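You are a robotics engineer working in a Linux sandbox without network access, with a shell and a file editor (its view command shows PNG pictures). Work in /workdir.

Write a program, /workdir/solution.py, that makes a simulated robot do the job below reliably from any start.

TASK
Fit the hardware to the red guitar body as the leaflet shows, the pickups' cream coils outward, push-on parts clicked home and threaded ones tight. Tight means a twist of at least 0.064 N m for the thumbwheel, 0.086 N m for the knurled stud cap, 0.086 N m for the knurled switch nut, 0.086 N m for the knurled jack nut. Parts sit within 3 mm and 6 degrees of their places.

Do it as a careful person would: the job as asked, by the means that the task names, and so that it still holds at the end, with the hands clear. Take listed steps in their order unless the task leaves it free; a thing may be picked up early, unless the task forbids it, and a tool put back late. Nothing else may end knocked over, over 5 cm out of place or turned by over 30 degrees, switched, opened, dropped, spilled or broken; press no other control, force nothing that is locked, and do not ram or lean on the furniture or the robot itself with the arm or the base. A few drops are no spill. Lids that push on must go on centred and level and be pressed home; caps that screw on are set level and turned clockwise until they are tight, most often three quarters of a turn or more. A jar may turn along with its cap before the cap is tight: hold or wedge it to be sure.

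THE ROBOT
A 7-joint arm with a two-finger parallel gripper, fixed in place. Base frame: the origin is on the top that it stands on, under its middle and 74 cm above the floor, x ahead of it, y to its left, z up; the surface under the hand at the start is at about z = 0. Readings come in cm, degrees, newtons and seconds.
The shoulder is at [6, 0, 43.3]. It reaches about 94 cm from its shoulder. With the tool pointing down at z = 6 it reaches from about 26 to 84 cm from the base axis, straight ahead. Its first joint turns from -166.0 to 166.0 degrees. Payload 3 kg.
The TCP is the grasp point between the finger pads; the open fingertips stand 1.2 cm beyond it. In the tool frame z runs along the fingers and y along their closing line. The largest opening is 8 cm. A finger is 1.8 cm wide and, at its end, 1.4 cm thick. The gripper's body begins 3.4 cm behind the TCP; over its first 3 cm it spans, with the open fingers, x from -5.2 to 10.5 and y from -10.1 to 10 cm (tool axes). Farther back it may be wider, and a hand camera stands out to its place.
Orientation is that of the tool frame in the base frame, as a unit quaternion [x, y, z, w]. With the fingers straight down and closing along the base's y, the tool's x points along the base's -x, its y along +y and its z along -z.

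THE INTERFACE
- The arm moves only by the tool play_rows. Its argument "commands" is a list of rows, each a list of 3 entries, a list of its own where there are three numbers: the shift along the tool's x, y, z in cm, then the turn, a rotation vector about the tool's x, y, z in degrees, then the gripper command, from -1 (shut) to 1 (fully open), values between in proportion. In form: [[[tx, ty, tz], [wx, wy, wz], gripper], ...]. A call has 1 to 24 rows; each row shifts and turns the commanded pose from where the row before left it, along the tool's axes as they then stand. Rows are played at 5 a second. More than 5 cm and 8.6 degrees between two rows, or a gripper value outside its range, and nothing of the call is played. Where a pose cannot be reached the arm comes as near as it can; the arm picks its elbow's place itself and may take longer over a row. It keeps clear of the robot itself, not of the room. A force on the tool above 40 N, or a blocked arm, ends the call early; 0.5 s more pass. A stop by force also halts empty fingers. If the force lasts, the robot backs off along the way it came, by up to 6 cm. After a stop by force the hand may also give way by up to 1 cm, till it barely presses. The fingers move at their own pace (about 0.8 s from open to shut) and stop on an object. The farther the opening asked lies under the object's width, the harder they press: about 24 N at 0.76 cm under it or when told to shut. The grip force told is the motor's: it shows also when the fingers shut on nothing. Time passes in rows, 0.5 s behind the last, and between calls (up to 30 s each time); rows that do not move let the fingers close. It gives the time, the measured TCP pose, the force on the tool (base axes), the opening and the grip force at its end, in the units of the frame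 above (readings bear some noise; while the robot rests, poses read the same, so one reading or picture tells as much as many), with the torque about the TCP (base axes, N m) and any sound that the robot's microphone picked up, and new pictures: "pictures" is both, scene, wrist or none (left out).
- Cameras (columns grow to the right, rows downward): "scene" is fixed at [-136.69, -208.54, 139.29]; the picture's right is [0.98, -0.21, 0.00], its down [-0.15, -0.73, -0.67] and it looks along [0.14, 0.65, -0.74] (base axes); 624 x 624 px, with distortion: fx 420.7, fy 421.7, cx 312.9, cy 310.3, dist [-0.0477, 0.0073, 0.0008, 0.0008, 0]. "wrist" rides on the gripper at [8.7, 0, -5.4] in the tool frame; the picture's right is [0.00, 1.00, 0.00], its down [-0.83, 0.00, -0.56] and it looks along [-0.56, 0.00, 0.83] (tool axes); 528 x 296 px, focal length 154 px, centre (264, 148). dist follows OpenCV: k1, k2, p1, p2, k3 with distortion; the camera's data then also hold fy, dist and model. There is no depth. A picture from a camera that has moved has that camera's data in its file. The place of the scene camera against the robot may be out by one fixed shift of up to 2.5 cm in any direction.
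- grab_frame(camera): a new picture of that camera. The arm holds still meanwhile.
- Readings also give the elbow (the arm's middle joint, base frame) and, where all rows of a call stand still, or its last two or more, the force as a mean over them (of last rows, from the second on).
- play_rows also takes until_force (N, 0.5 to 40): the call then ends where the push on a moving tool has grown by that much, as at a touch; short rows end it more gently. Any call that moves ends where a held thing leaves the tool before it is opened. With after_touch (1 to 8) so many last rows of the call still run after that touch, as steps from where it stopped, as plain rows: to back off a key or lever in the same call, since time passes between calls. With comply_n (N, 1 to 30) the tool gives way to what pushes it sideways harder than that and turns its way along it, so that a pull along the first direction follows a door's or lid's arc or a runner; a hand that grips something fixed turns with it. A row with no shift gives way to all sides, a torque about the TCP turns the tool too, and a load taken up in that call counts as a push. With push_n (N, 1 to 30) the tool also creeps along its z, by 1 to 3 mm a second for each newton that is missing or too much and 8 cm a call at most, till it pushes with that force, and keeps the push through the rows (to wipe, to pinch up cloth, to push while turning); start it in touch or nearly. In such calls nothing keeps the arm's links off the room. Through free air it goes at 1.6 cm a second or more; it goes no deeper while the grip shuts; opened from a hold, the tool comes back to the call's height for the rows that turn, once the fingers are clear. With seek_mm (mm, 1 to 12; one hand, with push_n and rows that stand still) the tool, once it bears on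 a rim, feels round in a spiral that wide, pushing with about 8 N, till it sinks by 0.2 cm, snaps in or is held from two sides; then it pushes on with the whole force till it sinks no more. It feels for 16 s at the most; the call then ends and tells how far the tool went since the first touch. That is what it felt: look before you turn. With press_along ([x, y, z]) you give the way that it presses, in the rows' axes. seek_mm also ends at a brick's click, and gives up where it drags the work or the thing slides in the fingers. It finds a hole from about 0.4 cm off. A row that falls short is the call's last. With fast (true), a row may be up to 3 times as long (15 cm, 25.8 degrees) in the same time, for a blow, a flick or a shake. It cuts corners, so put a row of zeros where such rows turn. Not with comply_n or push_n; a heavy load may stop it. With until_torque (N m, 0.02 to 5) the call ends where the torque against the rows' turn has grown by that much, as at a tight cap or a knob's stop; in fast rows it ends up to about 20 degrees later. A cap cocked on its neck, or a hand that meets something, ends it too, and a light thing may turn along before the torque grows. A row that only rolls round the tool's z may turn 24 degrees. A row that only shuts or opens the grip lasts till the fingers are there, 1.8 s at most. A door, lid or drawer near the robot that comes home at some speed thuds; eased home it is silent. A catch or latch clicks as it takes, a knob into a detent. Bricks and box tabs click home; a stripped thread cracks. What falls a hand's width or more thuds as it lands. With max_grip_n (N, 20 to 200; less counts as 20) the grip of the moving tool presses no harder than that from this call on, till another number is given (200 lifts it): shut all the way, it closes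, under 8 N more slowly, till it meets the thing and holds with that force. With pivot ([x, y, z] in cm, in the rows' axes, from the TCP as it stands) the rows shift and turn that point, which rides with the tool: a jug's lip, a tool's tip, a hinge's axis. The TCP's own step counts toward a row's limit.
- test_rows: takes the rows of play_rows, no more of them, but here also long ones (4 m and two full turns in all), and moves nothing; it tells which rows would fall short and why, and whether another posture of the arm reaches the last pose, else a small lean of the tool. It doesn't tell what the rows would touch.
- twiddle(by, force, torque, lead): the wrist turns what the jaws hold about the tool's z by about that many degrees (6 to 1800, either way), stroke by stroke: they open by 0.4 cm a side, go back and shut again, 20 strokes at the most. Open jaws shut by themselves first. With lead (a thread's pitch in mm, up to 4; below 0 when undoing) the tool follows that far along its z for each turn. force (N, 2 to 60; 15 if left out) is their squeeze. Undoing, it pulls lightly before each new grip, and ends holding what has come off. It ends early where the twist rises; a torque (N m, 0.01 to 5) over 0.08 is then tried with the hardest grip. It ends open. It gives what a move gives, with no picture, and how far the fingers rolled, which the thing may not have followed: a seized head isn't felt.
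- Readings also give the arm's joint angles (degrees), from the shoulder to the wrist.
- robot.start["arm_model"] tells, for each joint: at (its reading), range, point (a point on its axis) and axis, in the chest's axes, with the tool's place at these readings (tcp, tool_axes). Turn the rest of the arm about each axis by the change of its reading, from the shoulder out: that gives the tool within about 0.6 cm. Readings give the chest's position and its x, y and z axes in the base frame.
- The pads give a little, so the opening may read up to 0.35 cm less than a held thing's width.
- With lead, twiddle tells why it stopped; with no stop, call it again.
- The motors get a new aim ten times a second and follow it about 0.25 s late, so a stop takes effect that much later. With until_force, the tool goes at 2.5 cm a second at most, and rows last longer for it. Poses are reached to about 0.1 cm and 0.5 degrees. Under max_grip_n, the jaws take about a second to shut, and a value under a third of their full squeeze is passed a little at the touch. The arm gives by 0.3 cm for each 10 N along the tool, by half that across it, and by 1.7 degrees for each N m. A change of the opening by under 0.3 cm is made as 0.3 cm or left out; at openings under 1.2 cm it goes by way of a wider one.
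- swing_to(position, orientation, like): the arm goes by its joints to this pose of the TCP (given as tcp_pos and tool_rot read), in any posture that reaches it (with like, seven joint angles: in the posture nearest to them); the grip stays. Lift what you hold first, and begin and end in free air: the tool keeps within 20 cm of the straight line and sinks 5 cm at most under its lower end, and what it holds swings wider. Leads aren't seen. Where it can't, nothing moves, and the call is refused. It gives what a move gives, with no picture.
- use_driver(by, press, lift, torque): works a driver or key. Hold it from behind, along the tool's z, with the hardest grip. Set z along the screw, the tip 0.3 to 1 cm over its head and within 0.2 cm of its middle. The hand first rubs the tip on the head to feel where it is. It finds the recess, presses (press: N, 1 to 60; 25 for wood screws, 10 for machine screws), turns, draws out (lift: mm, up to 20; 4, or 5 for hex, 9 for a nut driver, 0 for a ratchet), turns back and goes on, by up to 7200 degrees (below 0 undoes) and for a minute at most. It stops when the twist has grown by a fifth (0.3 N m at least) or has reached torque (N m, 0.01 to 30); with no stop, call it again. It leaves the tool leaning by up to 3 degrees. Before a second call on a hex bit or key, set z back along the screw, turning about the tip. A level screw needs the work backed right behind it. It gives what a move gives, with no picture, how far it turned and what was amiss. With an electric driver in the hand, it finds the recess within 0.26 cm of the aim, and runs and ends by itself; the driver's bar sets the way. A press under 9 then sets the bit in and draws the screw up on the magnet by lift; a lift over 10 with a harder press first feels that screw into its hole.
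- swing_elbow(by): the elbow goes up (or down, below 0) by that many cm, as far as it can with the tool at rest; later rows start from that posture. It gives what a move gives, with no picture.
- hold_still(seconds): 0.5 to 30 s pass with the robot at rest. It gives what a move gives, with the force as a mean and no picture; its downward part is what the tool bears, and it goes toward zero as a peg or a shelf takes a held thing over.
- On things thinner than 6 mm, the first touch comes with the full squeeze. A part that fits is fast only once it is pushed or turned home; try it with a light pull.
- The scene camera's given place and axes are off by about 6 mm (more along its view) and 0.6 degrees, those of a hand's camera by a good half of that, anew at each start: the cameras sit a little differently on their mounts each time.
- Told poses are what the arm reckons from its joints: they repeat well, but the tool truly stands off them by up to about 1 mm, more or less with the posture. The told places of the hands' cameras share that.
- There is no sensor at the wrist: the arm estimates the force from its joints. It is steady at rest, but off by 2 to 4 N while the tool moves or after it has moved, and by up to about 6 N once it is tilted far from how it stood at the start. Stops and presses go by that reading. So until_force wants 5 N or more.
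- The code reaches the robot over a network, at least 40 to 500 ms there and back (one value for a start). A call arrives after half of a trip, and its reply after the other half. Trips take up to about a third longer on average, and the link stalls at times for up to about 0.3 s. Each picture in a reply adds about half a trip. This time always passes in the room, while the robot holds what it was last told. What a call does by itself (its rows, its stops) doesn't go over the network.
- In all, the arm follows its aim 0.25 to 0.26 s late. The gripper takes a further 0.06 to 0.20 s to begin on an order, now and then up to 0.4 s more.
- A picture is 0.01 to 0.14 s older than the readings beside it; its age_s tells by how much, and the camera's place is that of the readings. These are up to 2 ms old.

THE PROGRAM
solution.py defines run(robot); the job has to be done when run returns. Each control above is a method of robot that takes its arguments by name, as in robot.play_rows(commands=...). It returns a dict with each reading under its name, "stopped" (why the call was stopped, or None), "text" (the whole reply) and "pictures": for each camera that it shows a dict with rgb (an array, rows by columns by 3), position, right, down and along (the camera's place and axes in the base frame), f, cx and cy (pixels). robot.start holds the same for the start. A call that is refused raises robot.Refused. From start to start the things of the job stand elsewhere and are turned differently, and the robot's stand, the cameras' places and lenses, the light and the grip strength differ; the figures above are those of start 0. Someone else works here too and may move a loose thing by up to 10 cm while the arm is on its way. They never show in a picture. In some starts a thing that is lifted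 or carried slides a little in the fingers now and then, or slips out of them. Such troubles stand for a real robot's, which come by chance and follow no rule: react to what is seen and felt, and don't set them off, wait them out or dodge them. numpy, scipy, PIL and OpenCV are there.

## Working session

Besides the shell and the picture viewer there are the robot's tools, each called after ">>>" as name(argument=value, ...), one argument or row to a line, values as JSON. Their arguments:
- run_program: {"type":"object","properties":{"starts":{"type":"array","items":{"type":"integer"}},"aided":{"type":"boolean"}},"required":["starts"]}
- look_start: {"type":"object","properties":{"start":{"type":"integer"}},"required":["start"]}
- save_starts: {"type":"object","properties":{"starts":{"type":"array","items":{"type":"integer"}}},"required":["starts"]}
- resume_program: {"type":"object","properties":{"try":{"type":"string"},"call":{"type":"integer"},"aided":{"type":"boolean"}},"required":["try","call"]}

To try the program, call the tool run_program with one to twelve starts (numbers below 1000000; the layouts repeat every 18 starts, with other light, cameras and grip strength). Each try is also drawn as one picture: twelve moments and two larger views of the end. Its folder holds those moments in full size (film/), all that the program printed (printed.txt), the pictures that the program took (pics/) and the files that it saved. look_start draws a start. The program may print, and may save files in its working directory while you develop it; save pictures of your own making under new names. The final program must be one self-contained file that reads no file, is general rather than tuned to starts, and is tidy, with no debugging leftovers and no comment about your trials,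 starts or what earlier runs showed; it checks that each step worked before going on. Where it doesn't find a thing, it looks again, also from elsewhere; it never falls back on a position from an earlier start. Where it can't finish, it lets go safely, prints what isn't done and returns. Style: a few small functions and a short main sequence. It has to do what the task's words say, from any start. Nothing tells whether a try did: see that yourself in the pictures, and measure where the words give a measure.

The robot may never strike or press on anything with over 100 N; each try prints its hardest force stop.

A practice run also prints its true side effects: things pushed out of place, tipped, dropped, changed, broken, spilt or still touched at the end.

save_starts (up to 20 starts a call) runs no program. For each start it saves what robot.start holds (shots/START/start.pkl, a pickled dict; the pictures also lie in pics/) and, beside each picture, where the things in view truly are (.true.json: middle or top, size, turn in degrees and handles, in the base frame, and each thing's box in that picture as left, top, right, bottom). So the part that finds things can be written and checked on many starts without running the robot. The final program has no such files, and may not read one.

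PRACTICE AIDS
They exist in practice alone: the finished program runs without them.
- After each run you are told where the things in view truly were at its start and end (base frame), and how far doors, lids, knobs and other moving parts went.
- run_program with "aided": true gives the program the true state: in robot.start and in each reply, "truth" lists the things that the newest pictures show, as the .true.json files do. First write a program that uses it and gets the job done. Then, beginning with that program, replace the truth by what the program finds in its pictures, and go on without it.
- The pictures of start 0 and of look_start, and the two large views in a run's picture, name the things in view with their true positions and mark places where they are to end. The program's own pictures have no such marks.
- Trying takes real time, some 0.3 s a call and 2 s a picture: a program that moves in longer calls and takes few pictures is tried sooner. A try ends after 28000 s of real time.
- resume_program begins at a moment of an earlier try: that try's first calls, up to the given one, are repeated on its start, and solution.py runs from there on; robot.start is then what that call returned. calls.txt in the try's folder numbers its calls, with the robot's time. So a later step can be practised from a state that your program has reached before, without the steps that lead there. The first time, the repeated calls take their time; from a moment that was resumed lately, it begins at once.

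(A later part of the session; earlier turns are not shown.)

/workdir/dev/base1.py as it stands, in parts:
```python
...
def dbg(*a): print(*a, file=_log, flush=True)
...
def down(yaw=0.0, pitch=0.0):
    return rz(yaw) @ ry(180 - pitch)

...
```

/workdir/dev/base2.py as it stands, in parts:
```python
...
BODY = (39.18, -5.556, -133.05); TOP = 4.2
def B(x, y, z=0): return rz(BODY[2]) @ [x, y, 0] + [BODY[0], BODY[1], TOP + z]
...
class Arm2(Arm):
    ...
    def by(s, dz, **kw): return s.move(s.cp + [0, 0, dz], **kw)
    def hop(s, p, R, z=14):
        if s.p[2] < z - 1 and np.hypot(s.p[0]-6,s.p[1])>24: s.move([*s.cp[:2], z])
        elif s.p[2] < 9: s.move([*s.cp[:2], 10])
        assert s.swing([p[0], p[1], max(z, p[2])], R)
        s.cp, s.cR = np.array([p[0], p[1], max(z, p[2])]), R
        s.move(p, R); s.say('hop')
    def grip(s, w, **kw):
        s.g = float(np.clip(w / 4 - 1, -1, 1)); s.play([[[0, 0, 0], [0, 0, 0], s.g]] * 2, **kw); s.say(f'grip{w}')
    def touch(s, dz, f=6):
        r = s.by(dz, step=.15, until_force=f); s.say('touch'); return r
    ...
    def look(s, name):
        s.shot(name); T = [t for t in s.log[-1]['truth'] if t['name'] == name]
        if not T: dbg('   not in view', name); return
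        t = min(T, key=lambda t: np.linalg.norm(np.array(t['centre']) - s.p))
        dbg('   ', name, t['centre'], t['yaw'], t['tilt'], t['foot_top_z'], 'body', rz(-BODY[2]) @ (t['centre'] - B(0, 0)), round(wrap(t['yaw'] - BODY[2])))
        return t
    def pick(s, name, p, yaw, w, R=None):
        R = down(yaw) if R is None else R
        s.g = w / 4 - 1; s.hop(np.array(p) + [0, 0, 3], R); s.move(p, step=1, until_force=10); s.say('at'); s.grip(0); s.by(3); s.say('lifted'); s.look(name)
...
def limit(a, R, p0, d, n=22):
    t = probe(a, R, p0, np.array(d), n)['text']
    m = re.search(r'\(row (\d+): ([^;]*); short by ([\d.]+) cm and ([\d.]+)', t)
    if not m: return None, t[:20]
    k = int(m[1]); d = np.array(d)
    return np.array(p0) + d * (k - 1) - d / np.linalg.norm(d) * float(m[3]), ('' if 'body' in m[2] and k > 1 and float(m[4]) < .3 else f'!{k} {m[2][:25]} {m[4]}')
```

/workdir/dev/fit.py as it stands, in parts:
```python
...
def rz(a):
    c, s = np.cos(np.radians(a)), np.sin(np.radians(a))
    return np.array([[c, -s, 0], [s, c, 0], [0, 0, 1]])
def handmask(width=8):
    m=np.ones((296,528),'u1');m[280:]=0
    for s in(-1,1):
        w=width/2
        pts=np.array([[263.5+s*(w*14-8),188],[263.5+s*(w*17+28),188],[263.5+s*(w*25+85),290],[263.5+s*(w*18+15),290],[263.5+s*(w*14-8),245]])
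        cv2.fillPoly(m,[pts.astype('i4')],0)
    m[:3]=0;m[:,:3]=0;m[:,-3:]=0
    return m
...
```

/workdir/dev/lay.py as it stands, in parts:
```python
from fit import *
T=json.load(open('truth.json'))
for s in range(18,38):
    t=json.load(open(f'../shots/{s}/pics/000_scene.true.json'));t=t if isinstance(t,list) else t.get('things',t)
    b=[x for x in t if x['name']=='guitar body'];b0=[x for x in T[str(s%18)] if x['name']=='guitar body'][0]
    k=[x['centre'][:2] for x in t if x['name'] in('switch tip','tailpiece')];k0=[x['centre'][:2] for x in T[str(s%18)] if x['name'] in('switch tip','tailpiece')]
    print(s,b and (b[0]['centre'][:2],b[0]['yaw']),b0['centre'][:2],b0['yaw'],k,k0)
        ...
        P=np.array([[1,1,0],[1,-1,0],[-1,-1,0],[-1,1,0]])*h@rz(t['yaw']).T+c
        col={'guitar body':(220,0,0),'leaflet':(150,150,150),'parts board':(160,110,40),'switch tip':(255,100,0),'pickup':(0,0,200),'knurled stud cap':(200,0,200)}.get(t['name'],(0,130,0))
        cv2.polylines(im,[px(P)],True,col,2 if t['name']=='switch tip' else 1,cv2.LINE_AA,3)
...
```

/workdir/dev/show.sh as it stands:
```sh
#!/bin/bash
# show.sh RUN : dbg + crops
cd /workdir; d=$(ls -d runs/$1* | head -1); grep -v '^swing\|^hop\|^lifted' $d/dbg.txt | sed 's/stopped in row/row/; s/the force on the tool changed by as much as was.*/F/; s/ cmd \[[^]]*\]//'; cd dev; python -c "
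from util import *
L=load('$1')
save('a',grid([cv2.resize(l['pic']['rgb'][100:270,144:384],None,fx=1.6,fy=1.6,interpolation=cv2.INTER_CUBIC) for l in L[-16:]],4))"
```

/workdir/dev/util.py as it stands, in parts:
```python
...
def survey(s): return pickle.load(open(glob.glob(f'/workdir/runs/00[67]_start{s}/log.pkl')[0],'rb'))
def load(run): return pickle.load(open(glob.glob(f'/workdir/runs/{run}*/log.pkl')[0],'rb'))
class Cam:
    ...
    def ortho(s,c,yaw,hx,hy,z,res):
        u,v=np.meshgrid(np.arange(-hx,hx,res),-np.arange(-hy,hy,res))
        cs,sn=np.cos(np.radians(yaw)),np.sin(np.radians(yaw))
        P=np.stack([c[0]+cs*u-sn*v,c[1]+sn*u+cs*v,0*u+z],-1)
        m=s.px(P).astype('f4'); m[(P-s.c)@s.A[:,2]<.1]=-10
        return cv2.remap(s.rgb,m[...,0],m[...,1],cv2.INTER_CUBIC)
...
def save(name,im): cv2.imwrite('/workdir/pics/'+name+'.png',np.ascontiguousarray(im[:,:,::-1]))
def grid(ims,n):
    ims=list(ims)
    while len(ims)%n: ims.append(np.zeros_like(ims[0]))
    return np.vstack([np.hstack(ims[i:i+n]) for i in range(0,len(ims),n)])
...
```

View /workdir/pics/a.png

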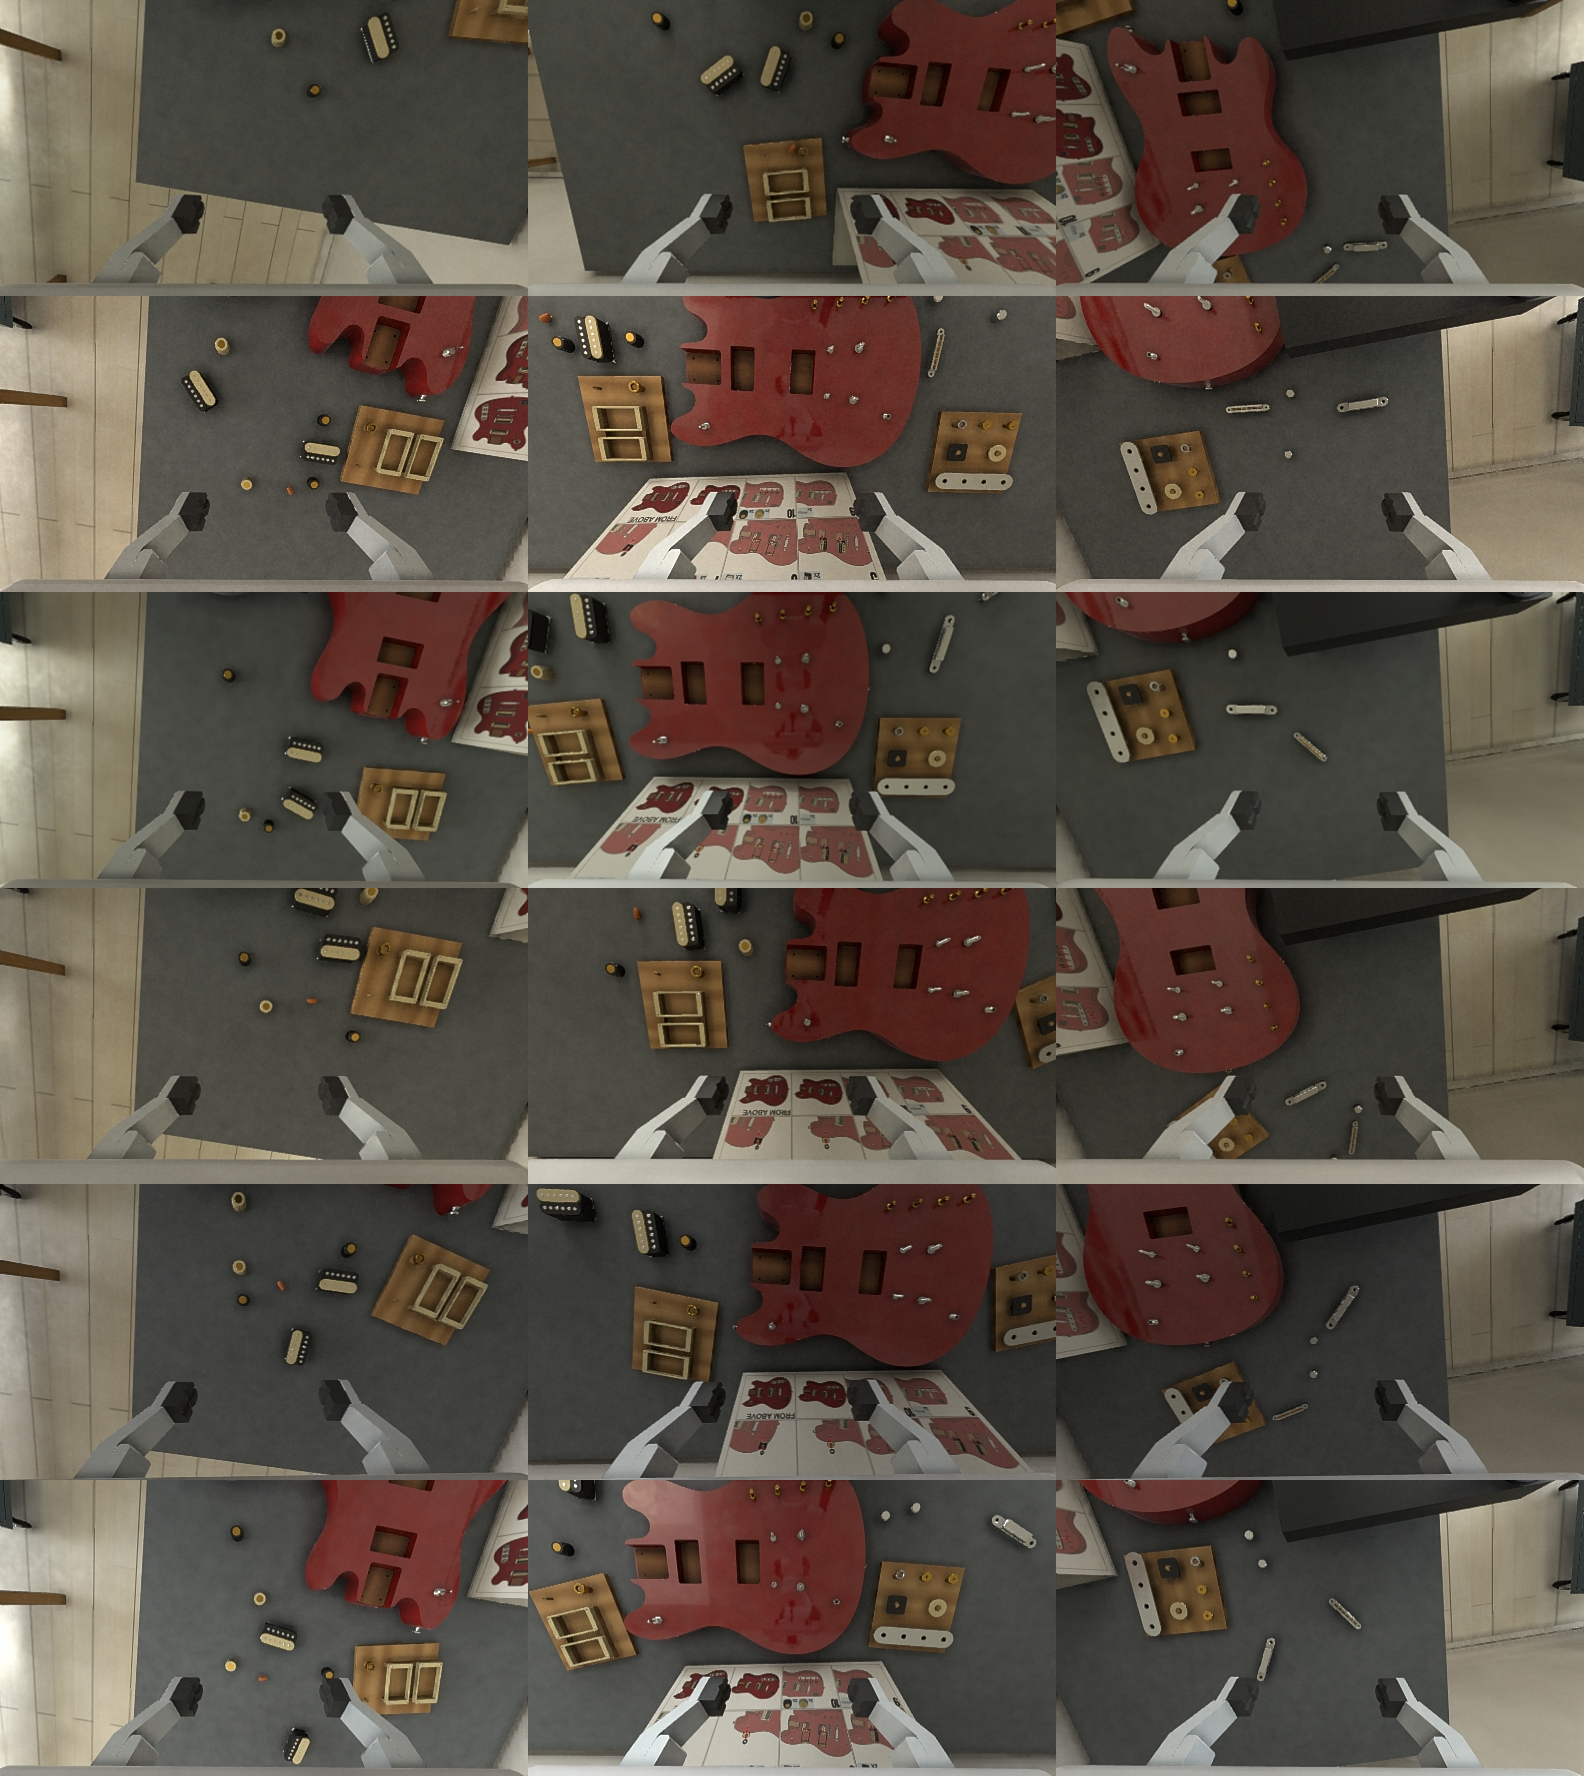

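```bash
cd /workdir/dev; cat > t.py <<'E'
from fit import *
L=load('008')[:22]+survey(14)[1:]
e=np.array([.078,-.12,.112,-.458,.048,-.018]);M=handmask()
S=[]
for l in L:
    pic=dict(l['pic']);rgb=pic['rgb'].astype('f4');rgb[M==0]=np.nan;pic['rgb']=rgb
    c=Cam(pic,e);o=c.ortho((39.18,-5.556),-133.05,24,18,4.2,.04)
    o[o.sum(2)==0]=np.nan;S.append(o.astype('f2'))
S=np.array(S)
out=np.zeros(S.shape[1:],'f4')
for i in range(0,900,100): out[i:i+100]=np.nanmedian(S[:,i:i+100].astype('f4'),0)
im=np.clip(np.nan_to_num(out)*1.6,0,255).astype('u1')
for x in range(-20,21,5): cv2.line(im,(600+x*25,0),(600+x*25,8),(255,255,0));cv2.putText(im,str(x),(600+x*25,20),0,.4,(255,255,0))
for y in range(-15,16,5): cv2.line(im,(0,450-y*25),(8,450-y*25),(255,255,0));cv2.putText(im,str(y),(10,450-y*25),0,.4,(255,255,0))
save('a',im);np.save('bodyortho.npy',out)
T=json.load(open('truth.json'))
for s in range(18):
    b=[x for x in T[str(s)] if x['name']=='guitar body'][0]
    o=[]
    for t in T[str(s)]:
        if t['name'] in('leaflet','parts board'): o.append(((rz(-b['yaw'])@(np.array(t['centre'])-b['centre']))[:2].round(1).tolist(),(t['yaw']-b['yaw']+180)%360-180))
    print(s,b['centre'][:2],b['yaw'],o)
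E
python t.py 2>&1 | grep -v Warn
```

```text
0 [32.0, 33.2] -95.0 [([-0.4, 29.5], 5.0), ([32.4, 21.2], 11.0), ([-34.3, 7.9], 12.0)]
1 [30.1, 12.7] -91.0 [([33.5, 18.5], -20.0), ([-0.5, 31.1], 0.0), ([-34.7, 13.2], 15.0)]
2 [30.7, 10.5] -90.0 [([-1.7, 30.5], -2.0), ([34.0, 7.3], 0.0), ([-34.5, 3.0], 0.0)]
3 [29.8, -0.1] -93.0 [([7.8, 30.0], 5.0), ([32.9, 9.9], 3.0), ([-38.0, 13.2], 2.0)]
4 [30.1, 7.3] -85.0 [([5.6, 30.1], -7.0), ([39.8, 4.9], 14.0), ([-33.1, 14.6], -18.0)]
5 [30.1, 2.3] -87.0 [([9.6, 29.1], -3.0), ([36.0, 6.2], -2.0), ([-37.2, 12.1], -4.0)]
6 [32.3, -8.4] -91.0 [([36.6, 12.1], 6.0), ([-0.1, 28.3], 1.0), ([-34.2, 13.7], 1.0)]
7 [37.7, -7.5] -135.0 [([36.0, 17.7], 5.0), ([1.4, 29.0], -3.0)]
8 [30.2, -15.2] -137.0 [([-35.0, 4.6], 2.0), ([34.6, 9.2], 0.0), ([-3.8, 29.7], 1.0)]
9 [31.0, 18.4] -92.0 [([-36.5, 7.0], 28.0), ([39.2, 8.0], 3.0), ([6.9, 29.7], 3.0)]
10 [31.0, 11.0] -90.0 []
11 [33.2, 15.8] -91.0 [([32.3, 13.1], -3.0)]
12 [32.4, 12.6] -94.0 [([35.2, 13.8], -8.0), ([-0.4, 29.0], 4.0), ([-36.7, 3.0], 15.0)]
13 [31.2, 11.9] -90.0 [([32.8, 4.9], -3.0), ([7.1, 28.7], 0.0), ([-38.8, 4.1], -8.0)]
14 [39.1, -5.6] -133.0 [([-31.6, 7.5], -2.0), ([32.1, 5.7], -4.0), ([1.7, 30.0], -1.0)]
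15 [32.7, 9.7] -87.0 [([-6.7, 29.6], -2.0), ([37.4, 4.3], -14.0), ([-35.5, 7.2], -3.0)]
16 [31.0, -9.0] -90.0 [([-7.5, 29.3], 2.0), ([-33.6, 8.0], -4.0), ([33.4, 11.3], 13.0)]
17 [29.6, 21.2] -93.0 [([34.6, 11.1], 0.0)]
```

View /workdir/pics/a.png

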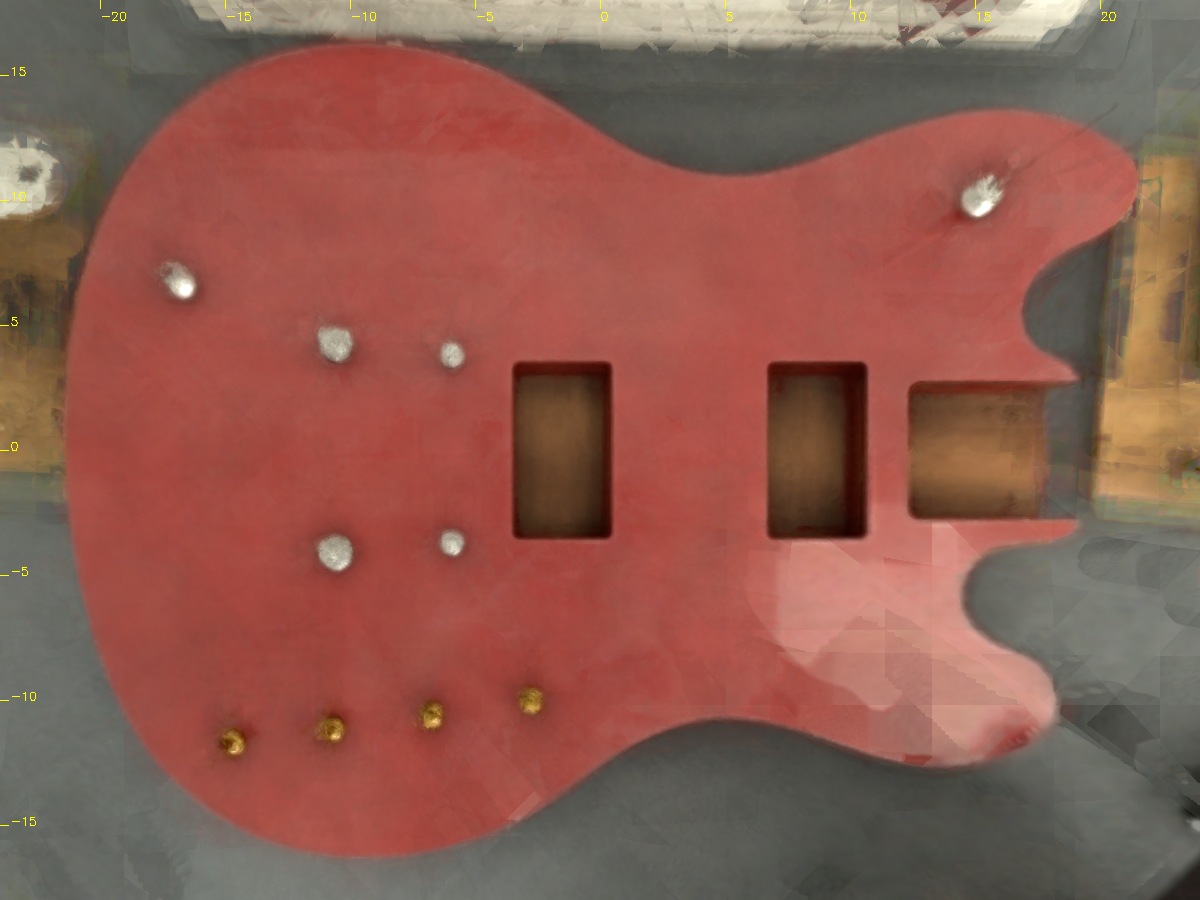

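```bash
cd /workdir; cat dev/base1.py dev/base2.py > solution.py; cat >> solution.py <<'E'
def run(robot):
    a = Arm2(robot); Y = BODY[2]; a.g = 0
    try:
        R = down(90)
        a.hop([30, 19, 14], R); a.grip(4)
        for z in (11.1, 10.9, 10.6, 10.3, 10, 9.7, 9.4, 9.1, 8.8, 8.5, 8.2, 7.9, 7.6, 7.3, 7.0, 6.7):
            p, t = limit(a, R, [27, 19, z], [-.5, 0, 0]); dbg('outer', round(z - 10, 2), None if p is None else round(p[0] - 14.65 - 2, 2), t)
        R = down(180)
        a.hop([30, 19, 14], R)
        for z in (11.1, 10.9, 10.6, 10.3, 10, 9.4, 8.8, 8.2, 7.6, 7.0):
            p, t = limit(a, R, [24, 19, z], [-.5, 0, 0]); dbg('side', round(z - 10, 2), None if p is None else round(p[0] - 14.65, 2), t)
        # wall grip of the ring
        c = np.array([25.1, -37.0, 0]); u = rz(-47) @ [0, 1, 0]
        a.pick('pickup ring', c - u * 4.0 + [0, 0, 3.2], -47, 2.6)
        a.hop(B(0, 0, 10), down(Y)); a.look('pickup ring')
        a.hop(B(-1.53, -4.0, 4), down(Y)); a.look('pickup ring'); a.touch(-3.5); a.look('pickup ring'); a.grip(2); a.by(3); a.look('pickup ring')
    finally:
        a.save()
E
```

```text
(no output)
```

>>> run_program(
  starts=[14],
  aided=true,
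)

```text
start 14: the program ran to its end; ended at 35 s after 49 calls; force stops 0; side effects: none; picture: runs/023_start14/film.png
truly, at the start (base frame, cm): guitar body middle [39.1, -5.6, 3.2], turned -133.0 degrees; pickup middle [6.1, -18.3, 1.2], turned 144.0 degrees; pickup middle [-10.9, -16.3, 1.2], turned -44.0 degrees; tailpiece middle [59.6, 27.0, 0.7], turned 169.0 degrees; saddle bridge middle [40.3, 27.9, 0.7], turned -15.0 degrees; control plate middle [70.0, 8.5, 1.8], turned -135.0 degrees; switch disc middle [68.2, 15.2, 1.8], turned -135.0 degrees; jack plate middle [62.6, 9.5, 1.8], turned -135.0 degrees; pickup ring middle [21.1, -32.7, 2.1], turned -47.0 degrees; pickup ring middle [25.1, -37.0, 2.1], turned -47.0 degrees; knurled stud cap middle [49.5, 28.7, 0.6], turned -33.0 degrees; knurled stud cap middle [43.7, 37.3, 0.6], turned 21.0 degrees; knurled jack nut middle [58.3, 13.1, 2.0], turned -135.0 degrees; parts board middle [66.1, 12.4, 1.1], turned -135.0 degrees
truly, at the end (base frame, cm): guitar body middle [39.1, -5.6, 3.2], turned -133.0 degrees; pickup middle [6.1, -18.3, 1.2], turned 144.0 degrees; pickup middle [-10.9, -16.3, 1.2], turned -44.0 degrees; control plate middle [70.0, 8.5, 1.8], turned -135.0 degrees; pickup ring middle [21.1, -32.7, 2.1], turned -47.0 degrees; pickup ring middle [40.2, -4.4, 4.7], turned -133.0 degrees; volume knob middle [8.3, -28.3, 0.7], turned 167.0 degrees; volume knob middle [3.0, -30.1, 0.7], turned -11.0 degrees; knurled switch nut middle [20.1, -25.7, 2.0], turned -137.0 degrees; parts board middle [66.1, 12.4, 1.1], turned -135.0 degrees; leaflet middle [59.9, -27.3, 13.3], turned -134.0 degrees; parts board middle [21.4, -33.0, 1.1], turned -137.0 degrees
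```

```bash
cd /workdir; bash dev/show.sh 023
```

```text
grip4    t4.5 [30.01 19.   14.  ] F [-2.0, -0.7, -2.1] w 4.0 gf 0.1  
outer 1.1 1.35 
outer 0.9 1.35 
outer 0.6 1.35 
outer 0.3 1.35 
outer 0 1.35 
outer -0.3 1.65 
outer -0.6 1.85 
outer -0.9 1.95 
outer -1.2 2.15 
outer -1.5 2.35 
outer -1.8 2.55 
outer -2.1 2.65 
outer -2.4 2.75 
outer -2.7 2.75 
outer -3.0 2.75 
outer -3.3 7.45 
side 1.1 1.15 
side 0.9 1.15 
side 0.6 1.15 
side 0.3 1.15 
side 0 1.15 
side -0.6 1.15 
side -1.2 1.15 
side -1.8 1.15 
side -2.4 1.25 
side -3.0 1.25 
at       t17.5 [ 22.17 -39.69   3.2 ] F [-1.6, -0.6, -0.2] w 2.6 gf 0.1  
grip0    t18.8 [ 22.17 -39.69   3.21] F [-1.5, -0.9, -0.4] w 0.78 gf 31.8  
    pickup ring [25.2, -37.1, 5.0] -47.0 0 [4.7, 5.4] body [32.59 11.32  0.8 ] 86
    pickup ring [42.1, -8.3, 13.0] -133.0 0 [12.7, 13.4] body [0.01 4.01 8.8 ] 0
    pickup ring [40.2, -4.4, 7.0] -133.0 0 [6.6, 7.4] body [-1.54 -0.04  2.8 ] 0
touch    t32.8 [37.34 -1.69  5.76] F [-1.5, 1.0, -0.3] w 0.78 gf 31.4 row 20: F
    pickup ring [40.2, -4.4, 4.7] -133.0 2 [4.2, 5.2] body [-1.54 -0.04  0.5 ] 0
grip2    t34.3 [37.34 -1.69  5.75] F [-0.7, 0.8, -1.7] w 1.99 gf 0.2  
    pickup ring [40.2, -4.4, 4.7] -133.0 0 [4.3, 5.0] body [-1.54 -0.04  0.5 ] 0
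```

View /workdir/pics/a.png

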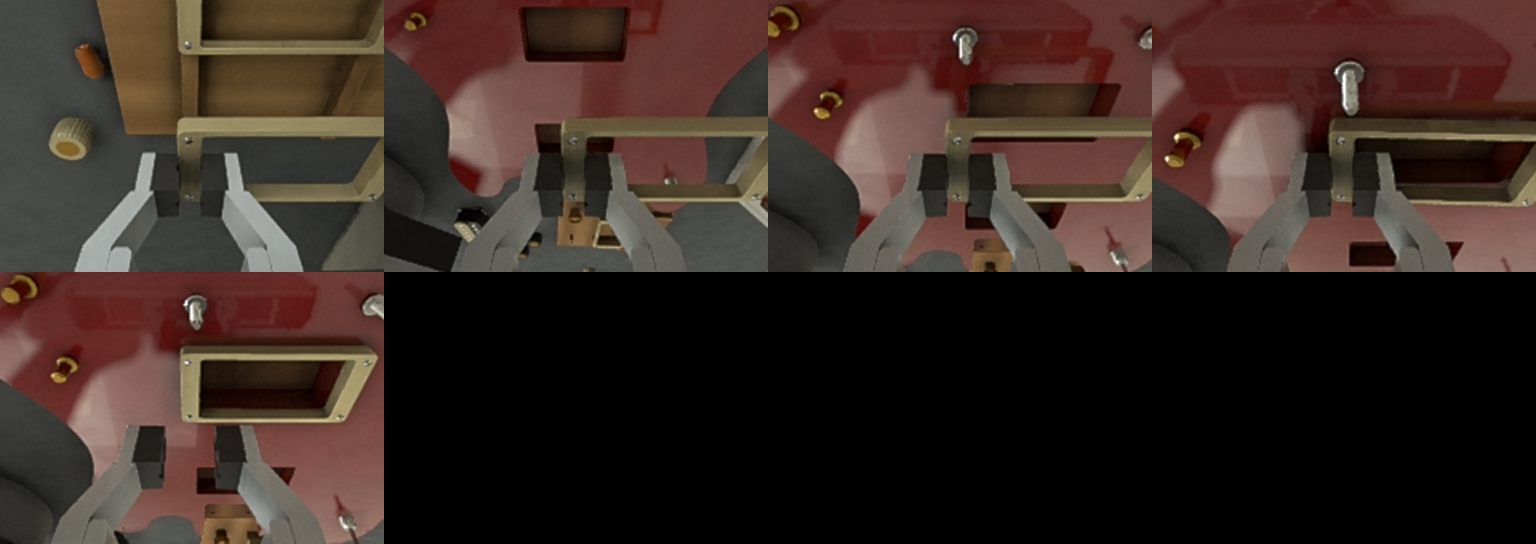

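```bash
cd /workdir
grep -rhoE "\(row [^)]*\)[^\n]{0,200}" runs/*/dbg.txt | sed 's/[0-9.]\+/N/g' | sort | uniq -c | sort -rn | head -12; grep -rh refused runs/*/dbg.txt | sed 's/.*\] //' | sed 's/[0-9.]\+/N/g' | sort | uniq -c; grep -rhE "left the tool|measured one" runs/*/dbg.txt runs/*/printed.txt | head -3; cd dev; python - <<'E'
from util import *
L=survey(3)
print(L[1]['pic'].keys(),L[1]['truth'][0])
T={}
for s in range(18):
    out=[]
    for l in survey(s):
        for t in l['truth'] or []:
            if not any(o['name']==t['name'] and np.linalg.norm(np.subtract(o['centre'],t['centre']))<.5 for o in out): out.append(t)
    T[s]=out; print(s,len(out),end=' | ')
json.dump(T,open('truth.json','w'))
for s in range(18):
    t=[x for x in T[s] if x['name']=='switch tip'][0];print(s,t['centre'],t['yaw'],t['tilt'],[ (x['name'],x['tilt']) for x in T[s] if x['tilt'] and x['name']!='switch tip'])
E
```

```text
      1 (row N: the arm would meet the robot's body; short by N cm and N degrees; no clear posture reaches the last pose from here; it does with the tool turned by [-N, N, N] degrees about the base axes)", 'would fall short': "row N, N, N, N, N, N, N, N, N, N, N (row N: the arm would meet the robot's body; short by N cm a
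      1 (row N: the arm would meet the robot's body; short by N cm and N degrees; no clear posture reaches the last pose from here)", 'would fall short': "row N, N, N, N, N, N, N, N, N, N (row N: the arm would meet the robot's body; short by N cm a
      2 it found no way there; nothing moved
roll t 60.1 p [40.5   1.26  6.03] F [-2.3, -1.0, 0.4] M [-0.05, -0.45, 0.0] w 1.7 gf 31.6 q7 57.0 stop stopped in row 3: the torque grew by the amount asked; the commanded pose is now the measured one
      stopped in row 3: the torque grew by the amount asked; the commanded pose is now the measured one
grip1.7 t 230.0 p [40.43  1.29  5.62] F [-0.5, -0.3, -1.6] M [-0.01, -0.4, 0.06] w 1.68 gf 31.9 q7 -4.0 stop stopped in row 2: the held thing left the tool; the commanded pose is now the measured one
dict_keys(['position', 'right', 'down', 'along', 'f', 'cx', 'cy', 'age_s', 'rgb']) {'name': 'guitar body', 'centre': [29.8, -0.1, 3.2], 'size': [43.0, 32.5, 6.3], 'yaw': -93.0, 'tilt': 0, 'foot_top_z': [0.0, 6.3]}
0 23 | 1 24 | 2 24 | 3 24 | 4 24 | 5 24 | 6 24 | 7 22 | 8 24 | 9 24 | 10 20 | 11 21 | 12 24 | 13 24 | 14 24 | 15 24 | 16 24 | 17 21 | 0 [43.1, 0.3, 1.3] -149.0 85 []
1 [11.4, -36.4, 0.5] 156.0 85 []
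2 [24.9, -31.9, 0.5] -39.0 85 []
3 [19.4, -45.6, 0.5] -166.0 85 []
4 [13.1, -38.7, 0.5] 142.0 85 []
5 [13.2, -47.6, 0.5] -104.0 85 []
6 [41.2, -54.5, 0.5] -3.0 85 []
7 [17.9, -21.1, 0.5] 117.0 85 []
8 [0.9, -52.0, 0.5] -116.0 85 []
9 [20.9, -28.2, 0.5] -108.0 85 []
10 [9.8, -35.4, 0.5] -115.0 85 []
11 [12.2, -20.9, 0.5] 108.0 85 []
12 [14.7, -26.8, 0.5] -120.0 85 []
13 [32.9, -30.9, 0.5] -159.0 85 []
14 [17.0, -41.7, 0.5] -118.0 85 []
15 [25.8, -14.9, 0.5] -113.0 85 []
16 [14.3, -47.2, 0.5] -45.0 85 []
17 [36.6, -29.9, 0.5] -56.0 85 []
```

```bash
cd /workdir/dev; cat > t.py <<'E'
from fit import *
L=load('008')
e=np.array([.078,-.12,.112,-.458,.048,-.018])
def o(i,c,yaw,hx,hy,z,res=.0125):
    im=Cam(L[i]['pic'],e).ortho(c,yaw,hx,hy,z,res).copy()
    for x in np.arange(-int(hx),hx+.01,1): cv2.line(im,(int((x+hx)/res),0),(int((x+hx)/res),8),(255,255,0))
    for y in np.arange(-int(hy),hy+.01,1): cv2.line(im,(0,int((y+hy)/res)),(8,int((y+hy)/res)),(255,255,0))
    return np.clip(im*1.3,0,255).astype('u1')
r=.02
rows=[np.hstack([o(26,(59.6,27),169,6,1.5,.8,r),o(27,(59.6,27),169,6,1.5,.8,r),o(28,(59.6,27),169,6,1.5,.8,r)]),
np.hstack([o(29,(40.3,27.9),-15,6,1.5,.8,r),o(30,(40.3,27.9),-15,6,1.5,.8,r),o(31,(40.3,27.9),-15,6,1.5,.8,r)]),
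np.hstack([o(48,(-10.9,-16.3),46,6,3,2.3,r),o(49,(-10.9,-16.3),46,6,3,2.3,r),o(35,(21.1,-32.7),43,6,3,2.4,r)]),
np.hstack([o(i,c,0,2,2,z,r) for i,c,z in[(32,(49.5,28.7),1.25),(33,(49.5,28.7),1.25),(34,(49.5,28.7),1.25),(42,(4.7,-46.4),1.4),(45,(8.3,-28.3),1.4),(23,(61.9,16.6),2.1),(24,(58.3,13.1),2.3),(35,(20.1,-25.7),2.3),(23,(68.2,15.2),1.9)]]),
np.hstack([o(22,(70,8.5),-135,9,2.5,1.9,r),o(23,(62.6,9.5),-135,9,2.5,1.9,r)])]
save('a',np.vstack(rows))
E
python t.py
```

```text
(no output)
```

View /workdir/pics/a.png

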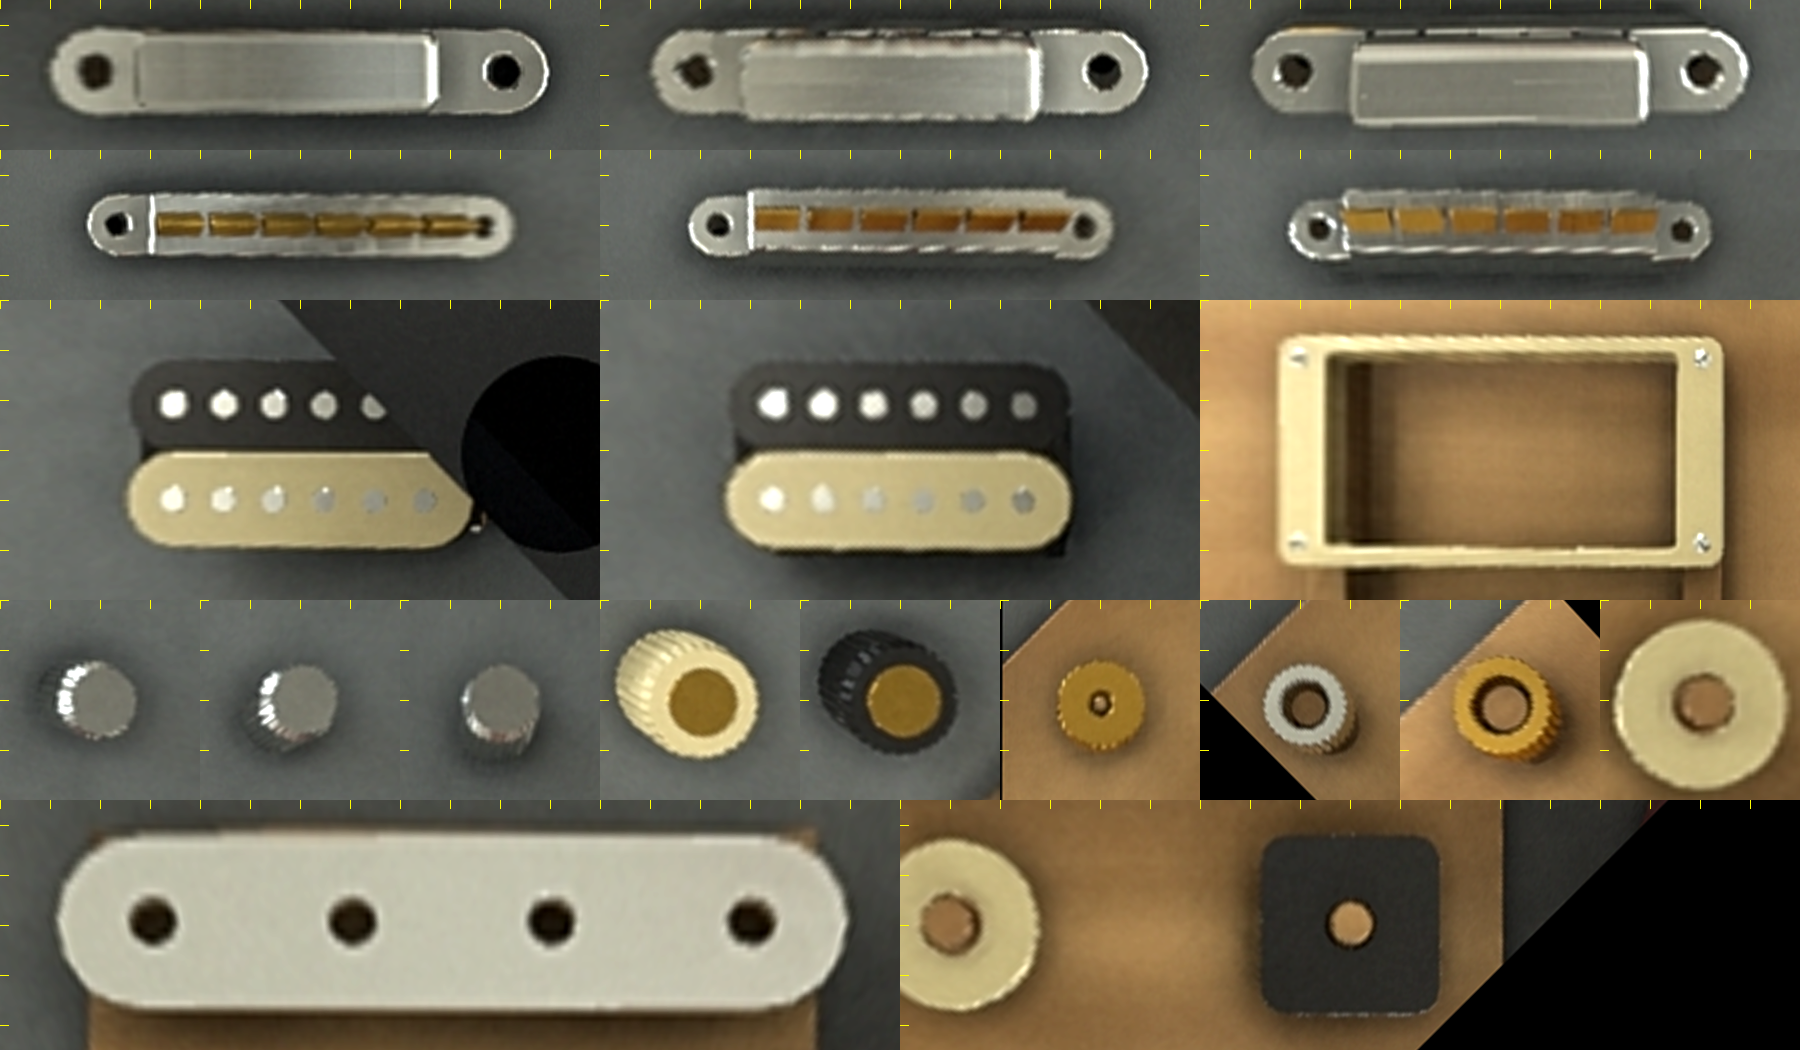

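```bash
cd /workdir/dev; python - <<'E'
from util import *
from collections import Counter
T=json.load(open('truth.json'))
full=Counter(t['name'] for t in T['14'])
for s in (0,7,10,11,17):
    print(s,full-Counter(t['name'] for t in T[str(s)]))
    for ss in (s,s+18,s+36):
        for f in glob.glob(f'../shots/{ss}/pics/*.true.json'):
            t=json.load(open(f));t=t if isinstance(t,list) else t.get('things',t)
            for x in t:
                if not any(o['name']==x['name'] and np.linalg.norm(np.subtract(o['centre'],x['centre']))<.5 for o in T[str(s)]): T[str(s)].append(x);print('   +',x['name'],x['centre'])
    print(len(T[str(s)]))
json.dump(T,open('truth.json','w'))
L=survey(10)
for l in L: print(l['tcp'],l['pic']['position'],l['pic']['along'],len(l['truth'] or []))
save('a',grid([l['pic']['rgb'] for l in L[1:13]],3))
E
```

```text
0 Counter({'thumbwheel': 1})
   + thumbwheel [36.4, 71.0, 1.9]
24
7 Counter({'knurled jack nut': 1, 'parts board': 1})
22
10 Counter({'parts board': 2, 'knurled jack nut': 1, 'leaflet': 1})
   + parts board [35.7, 42.7, 1.1]
21
11 Counter({'knurled jack nut': 1, 'parts board': 1, 'leaflet': 1})
   + leaflet [61.7, 22.0, 13.3]
22
17 Counter({'knurled jack nut': 1, 'parts board': 1, 'leaflet': 1})
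   + leaflet [60.6, 17.0, 13.3]
22
[29.49 45.55 29.42] [20.83 45.55 34.76] [ 0.56  0.   -0.83] 16
[-12.84 -32.56  23.41] [-10.02 -27.69  31.88] [-0.08 -0.14 -0.99] 16
[ 12.61 -37.03  23.39] [ 11.57 -31.57  31.91] [ 0.03 -0.16 -0.99] 16
[ 34.81 -24.17  23.39] [ 30.56 -20.51  31.87] [ 0.12 -0.1  -0.99] 16
[43.62  0.07 23.46] [38.03  0.03 31.93] [ 0.16  0.   -0.99] 16
[34.77 24.16 23.43] [30.51 20.53 31.92] [ 0.12  0.11 -0.99] 16
[12.48 37.02 23.42] [11.55 31.52 31.89] [ 0.03  0.16 -0.99] 16
[-0.58 37.01 23.43] [ 0.46 31.56 31.92] [-0.03  0.16 -0.99] 16
[15.15 51.56 30.89] [13.89 44.41 37.96] [ 0.07  0.37 -0.93] 16
[39.57 40.19 30.89] [34.84 34.53 37.86] [ 0.25  0.29 -0.92] 16
[56.54 13.56 30.89] [49.42 11.73 37.92] [ 0.37  0.1  -0.93] 16
[ 56.52 -13.6   30.88] [ 49.47 -11.54  37.88] [ 0.37 -0.1  -0.92] 16
[ 39.49 -40.09  30.9 ] [ 34.9  -34.45  37.99] [ 0.24 -0.29 -0.93] 16
[ 15.23 -51.56  30.88] [ 13.99 -44.28  37.9 ] [ 0.07 -0.37 -0.93] 16
```

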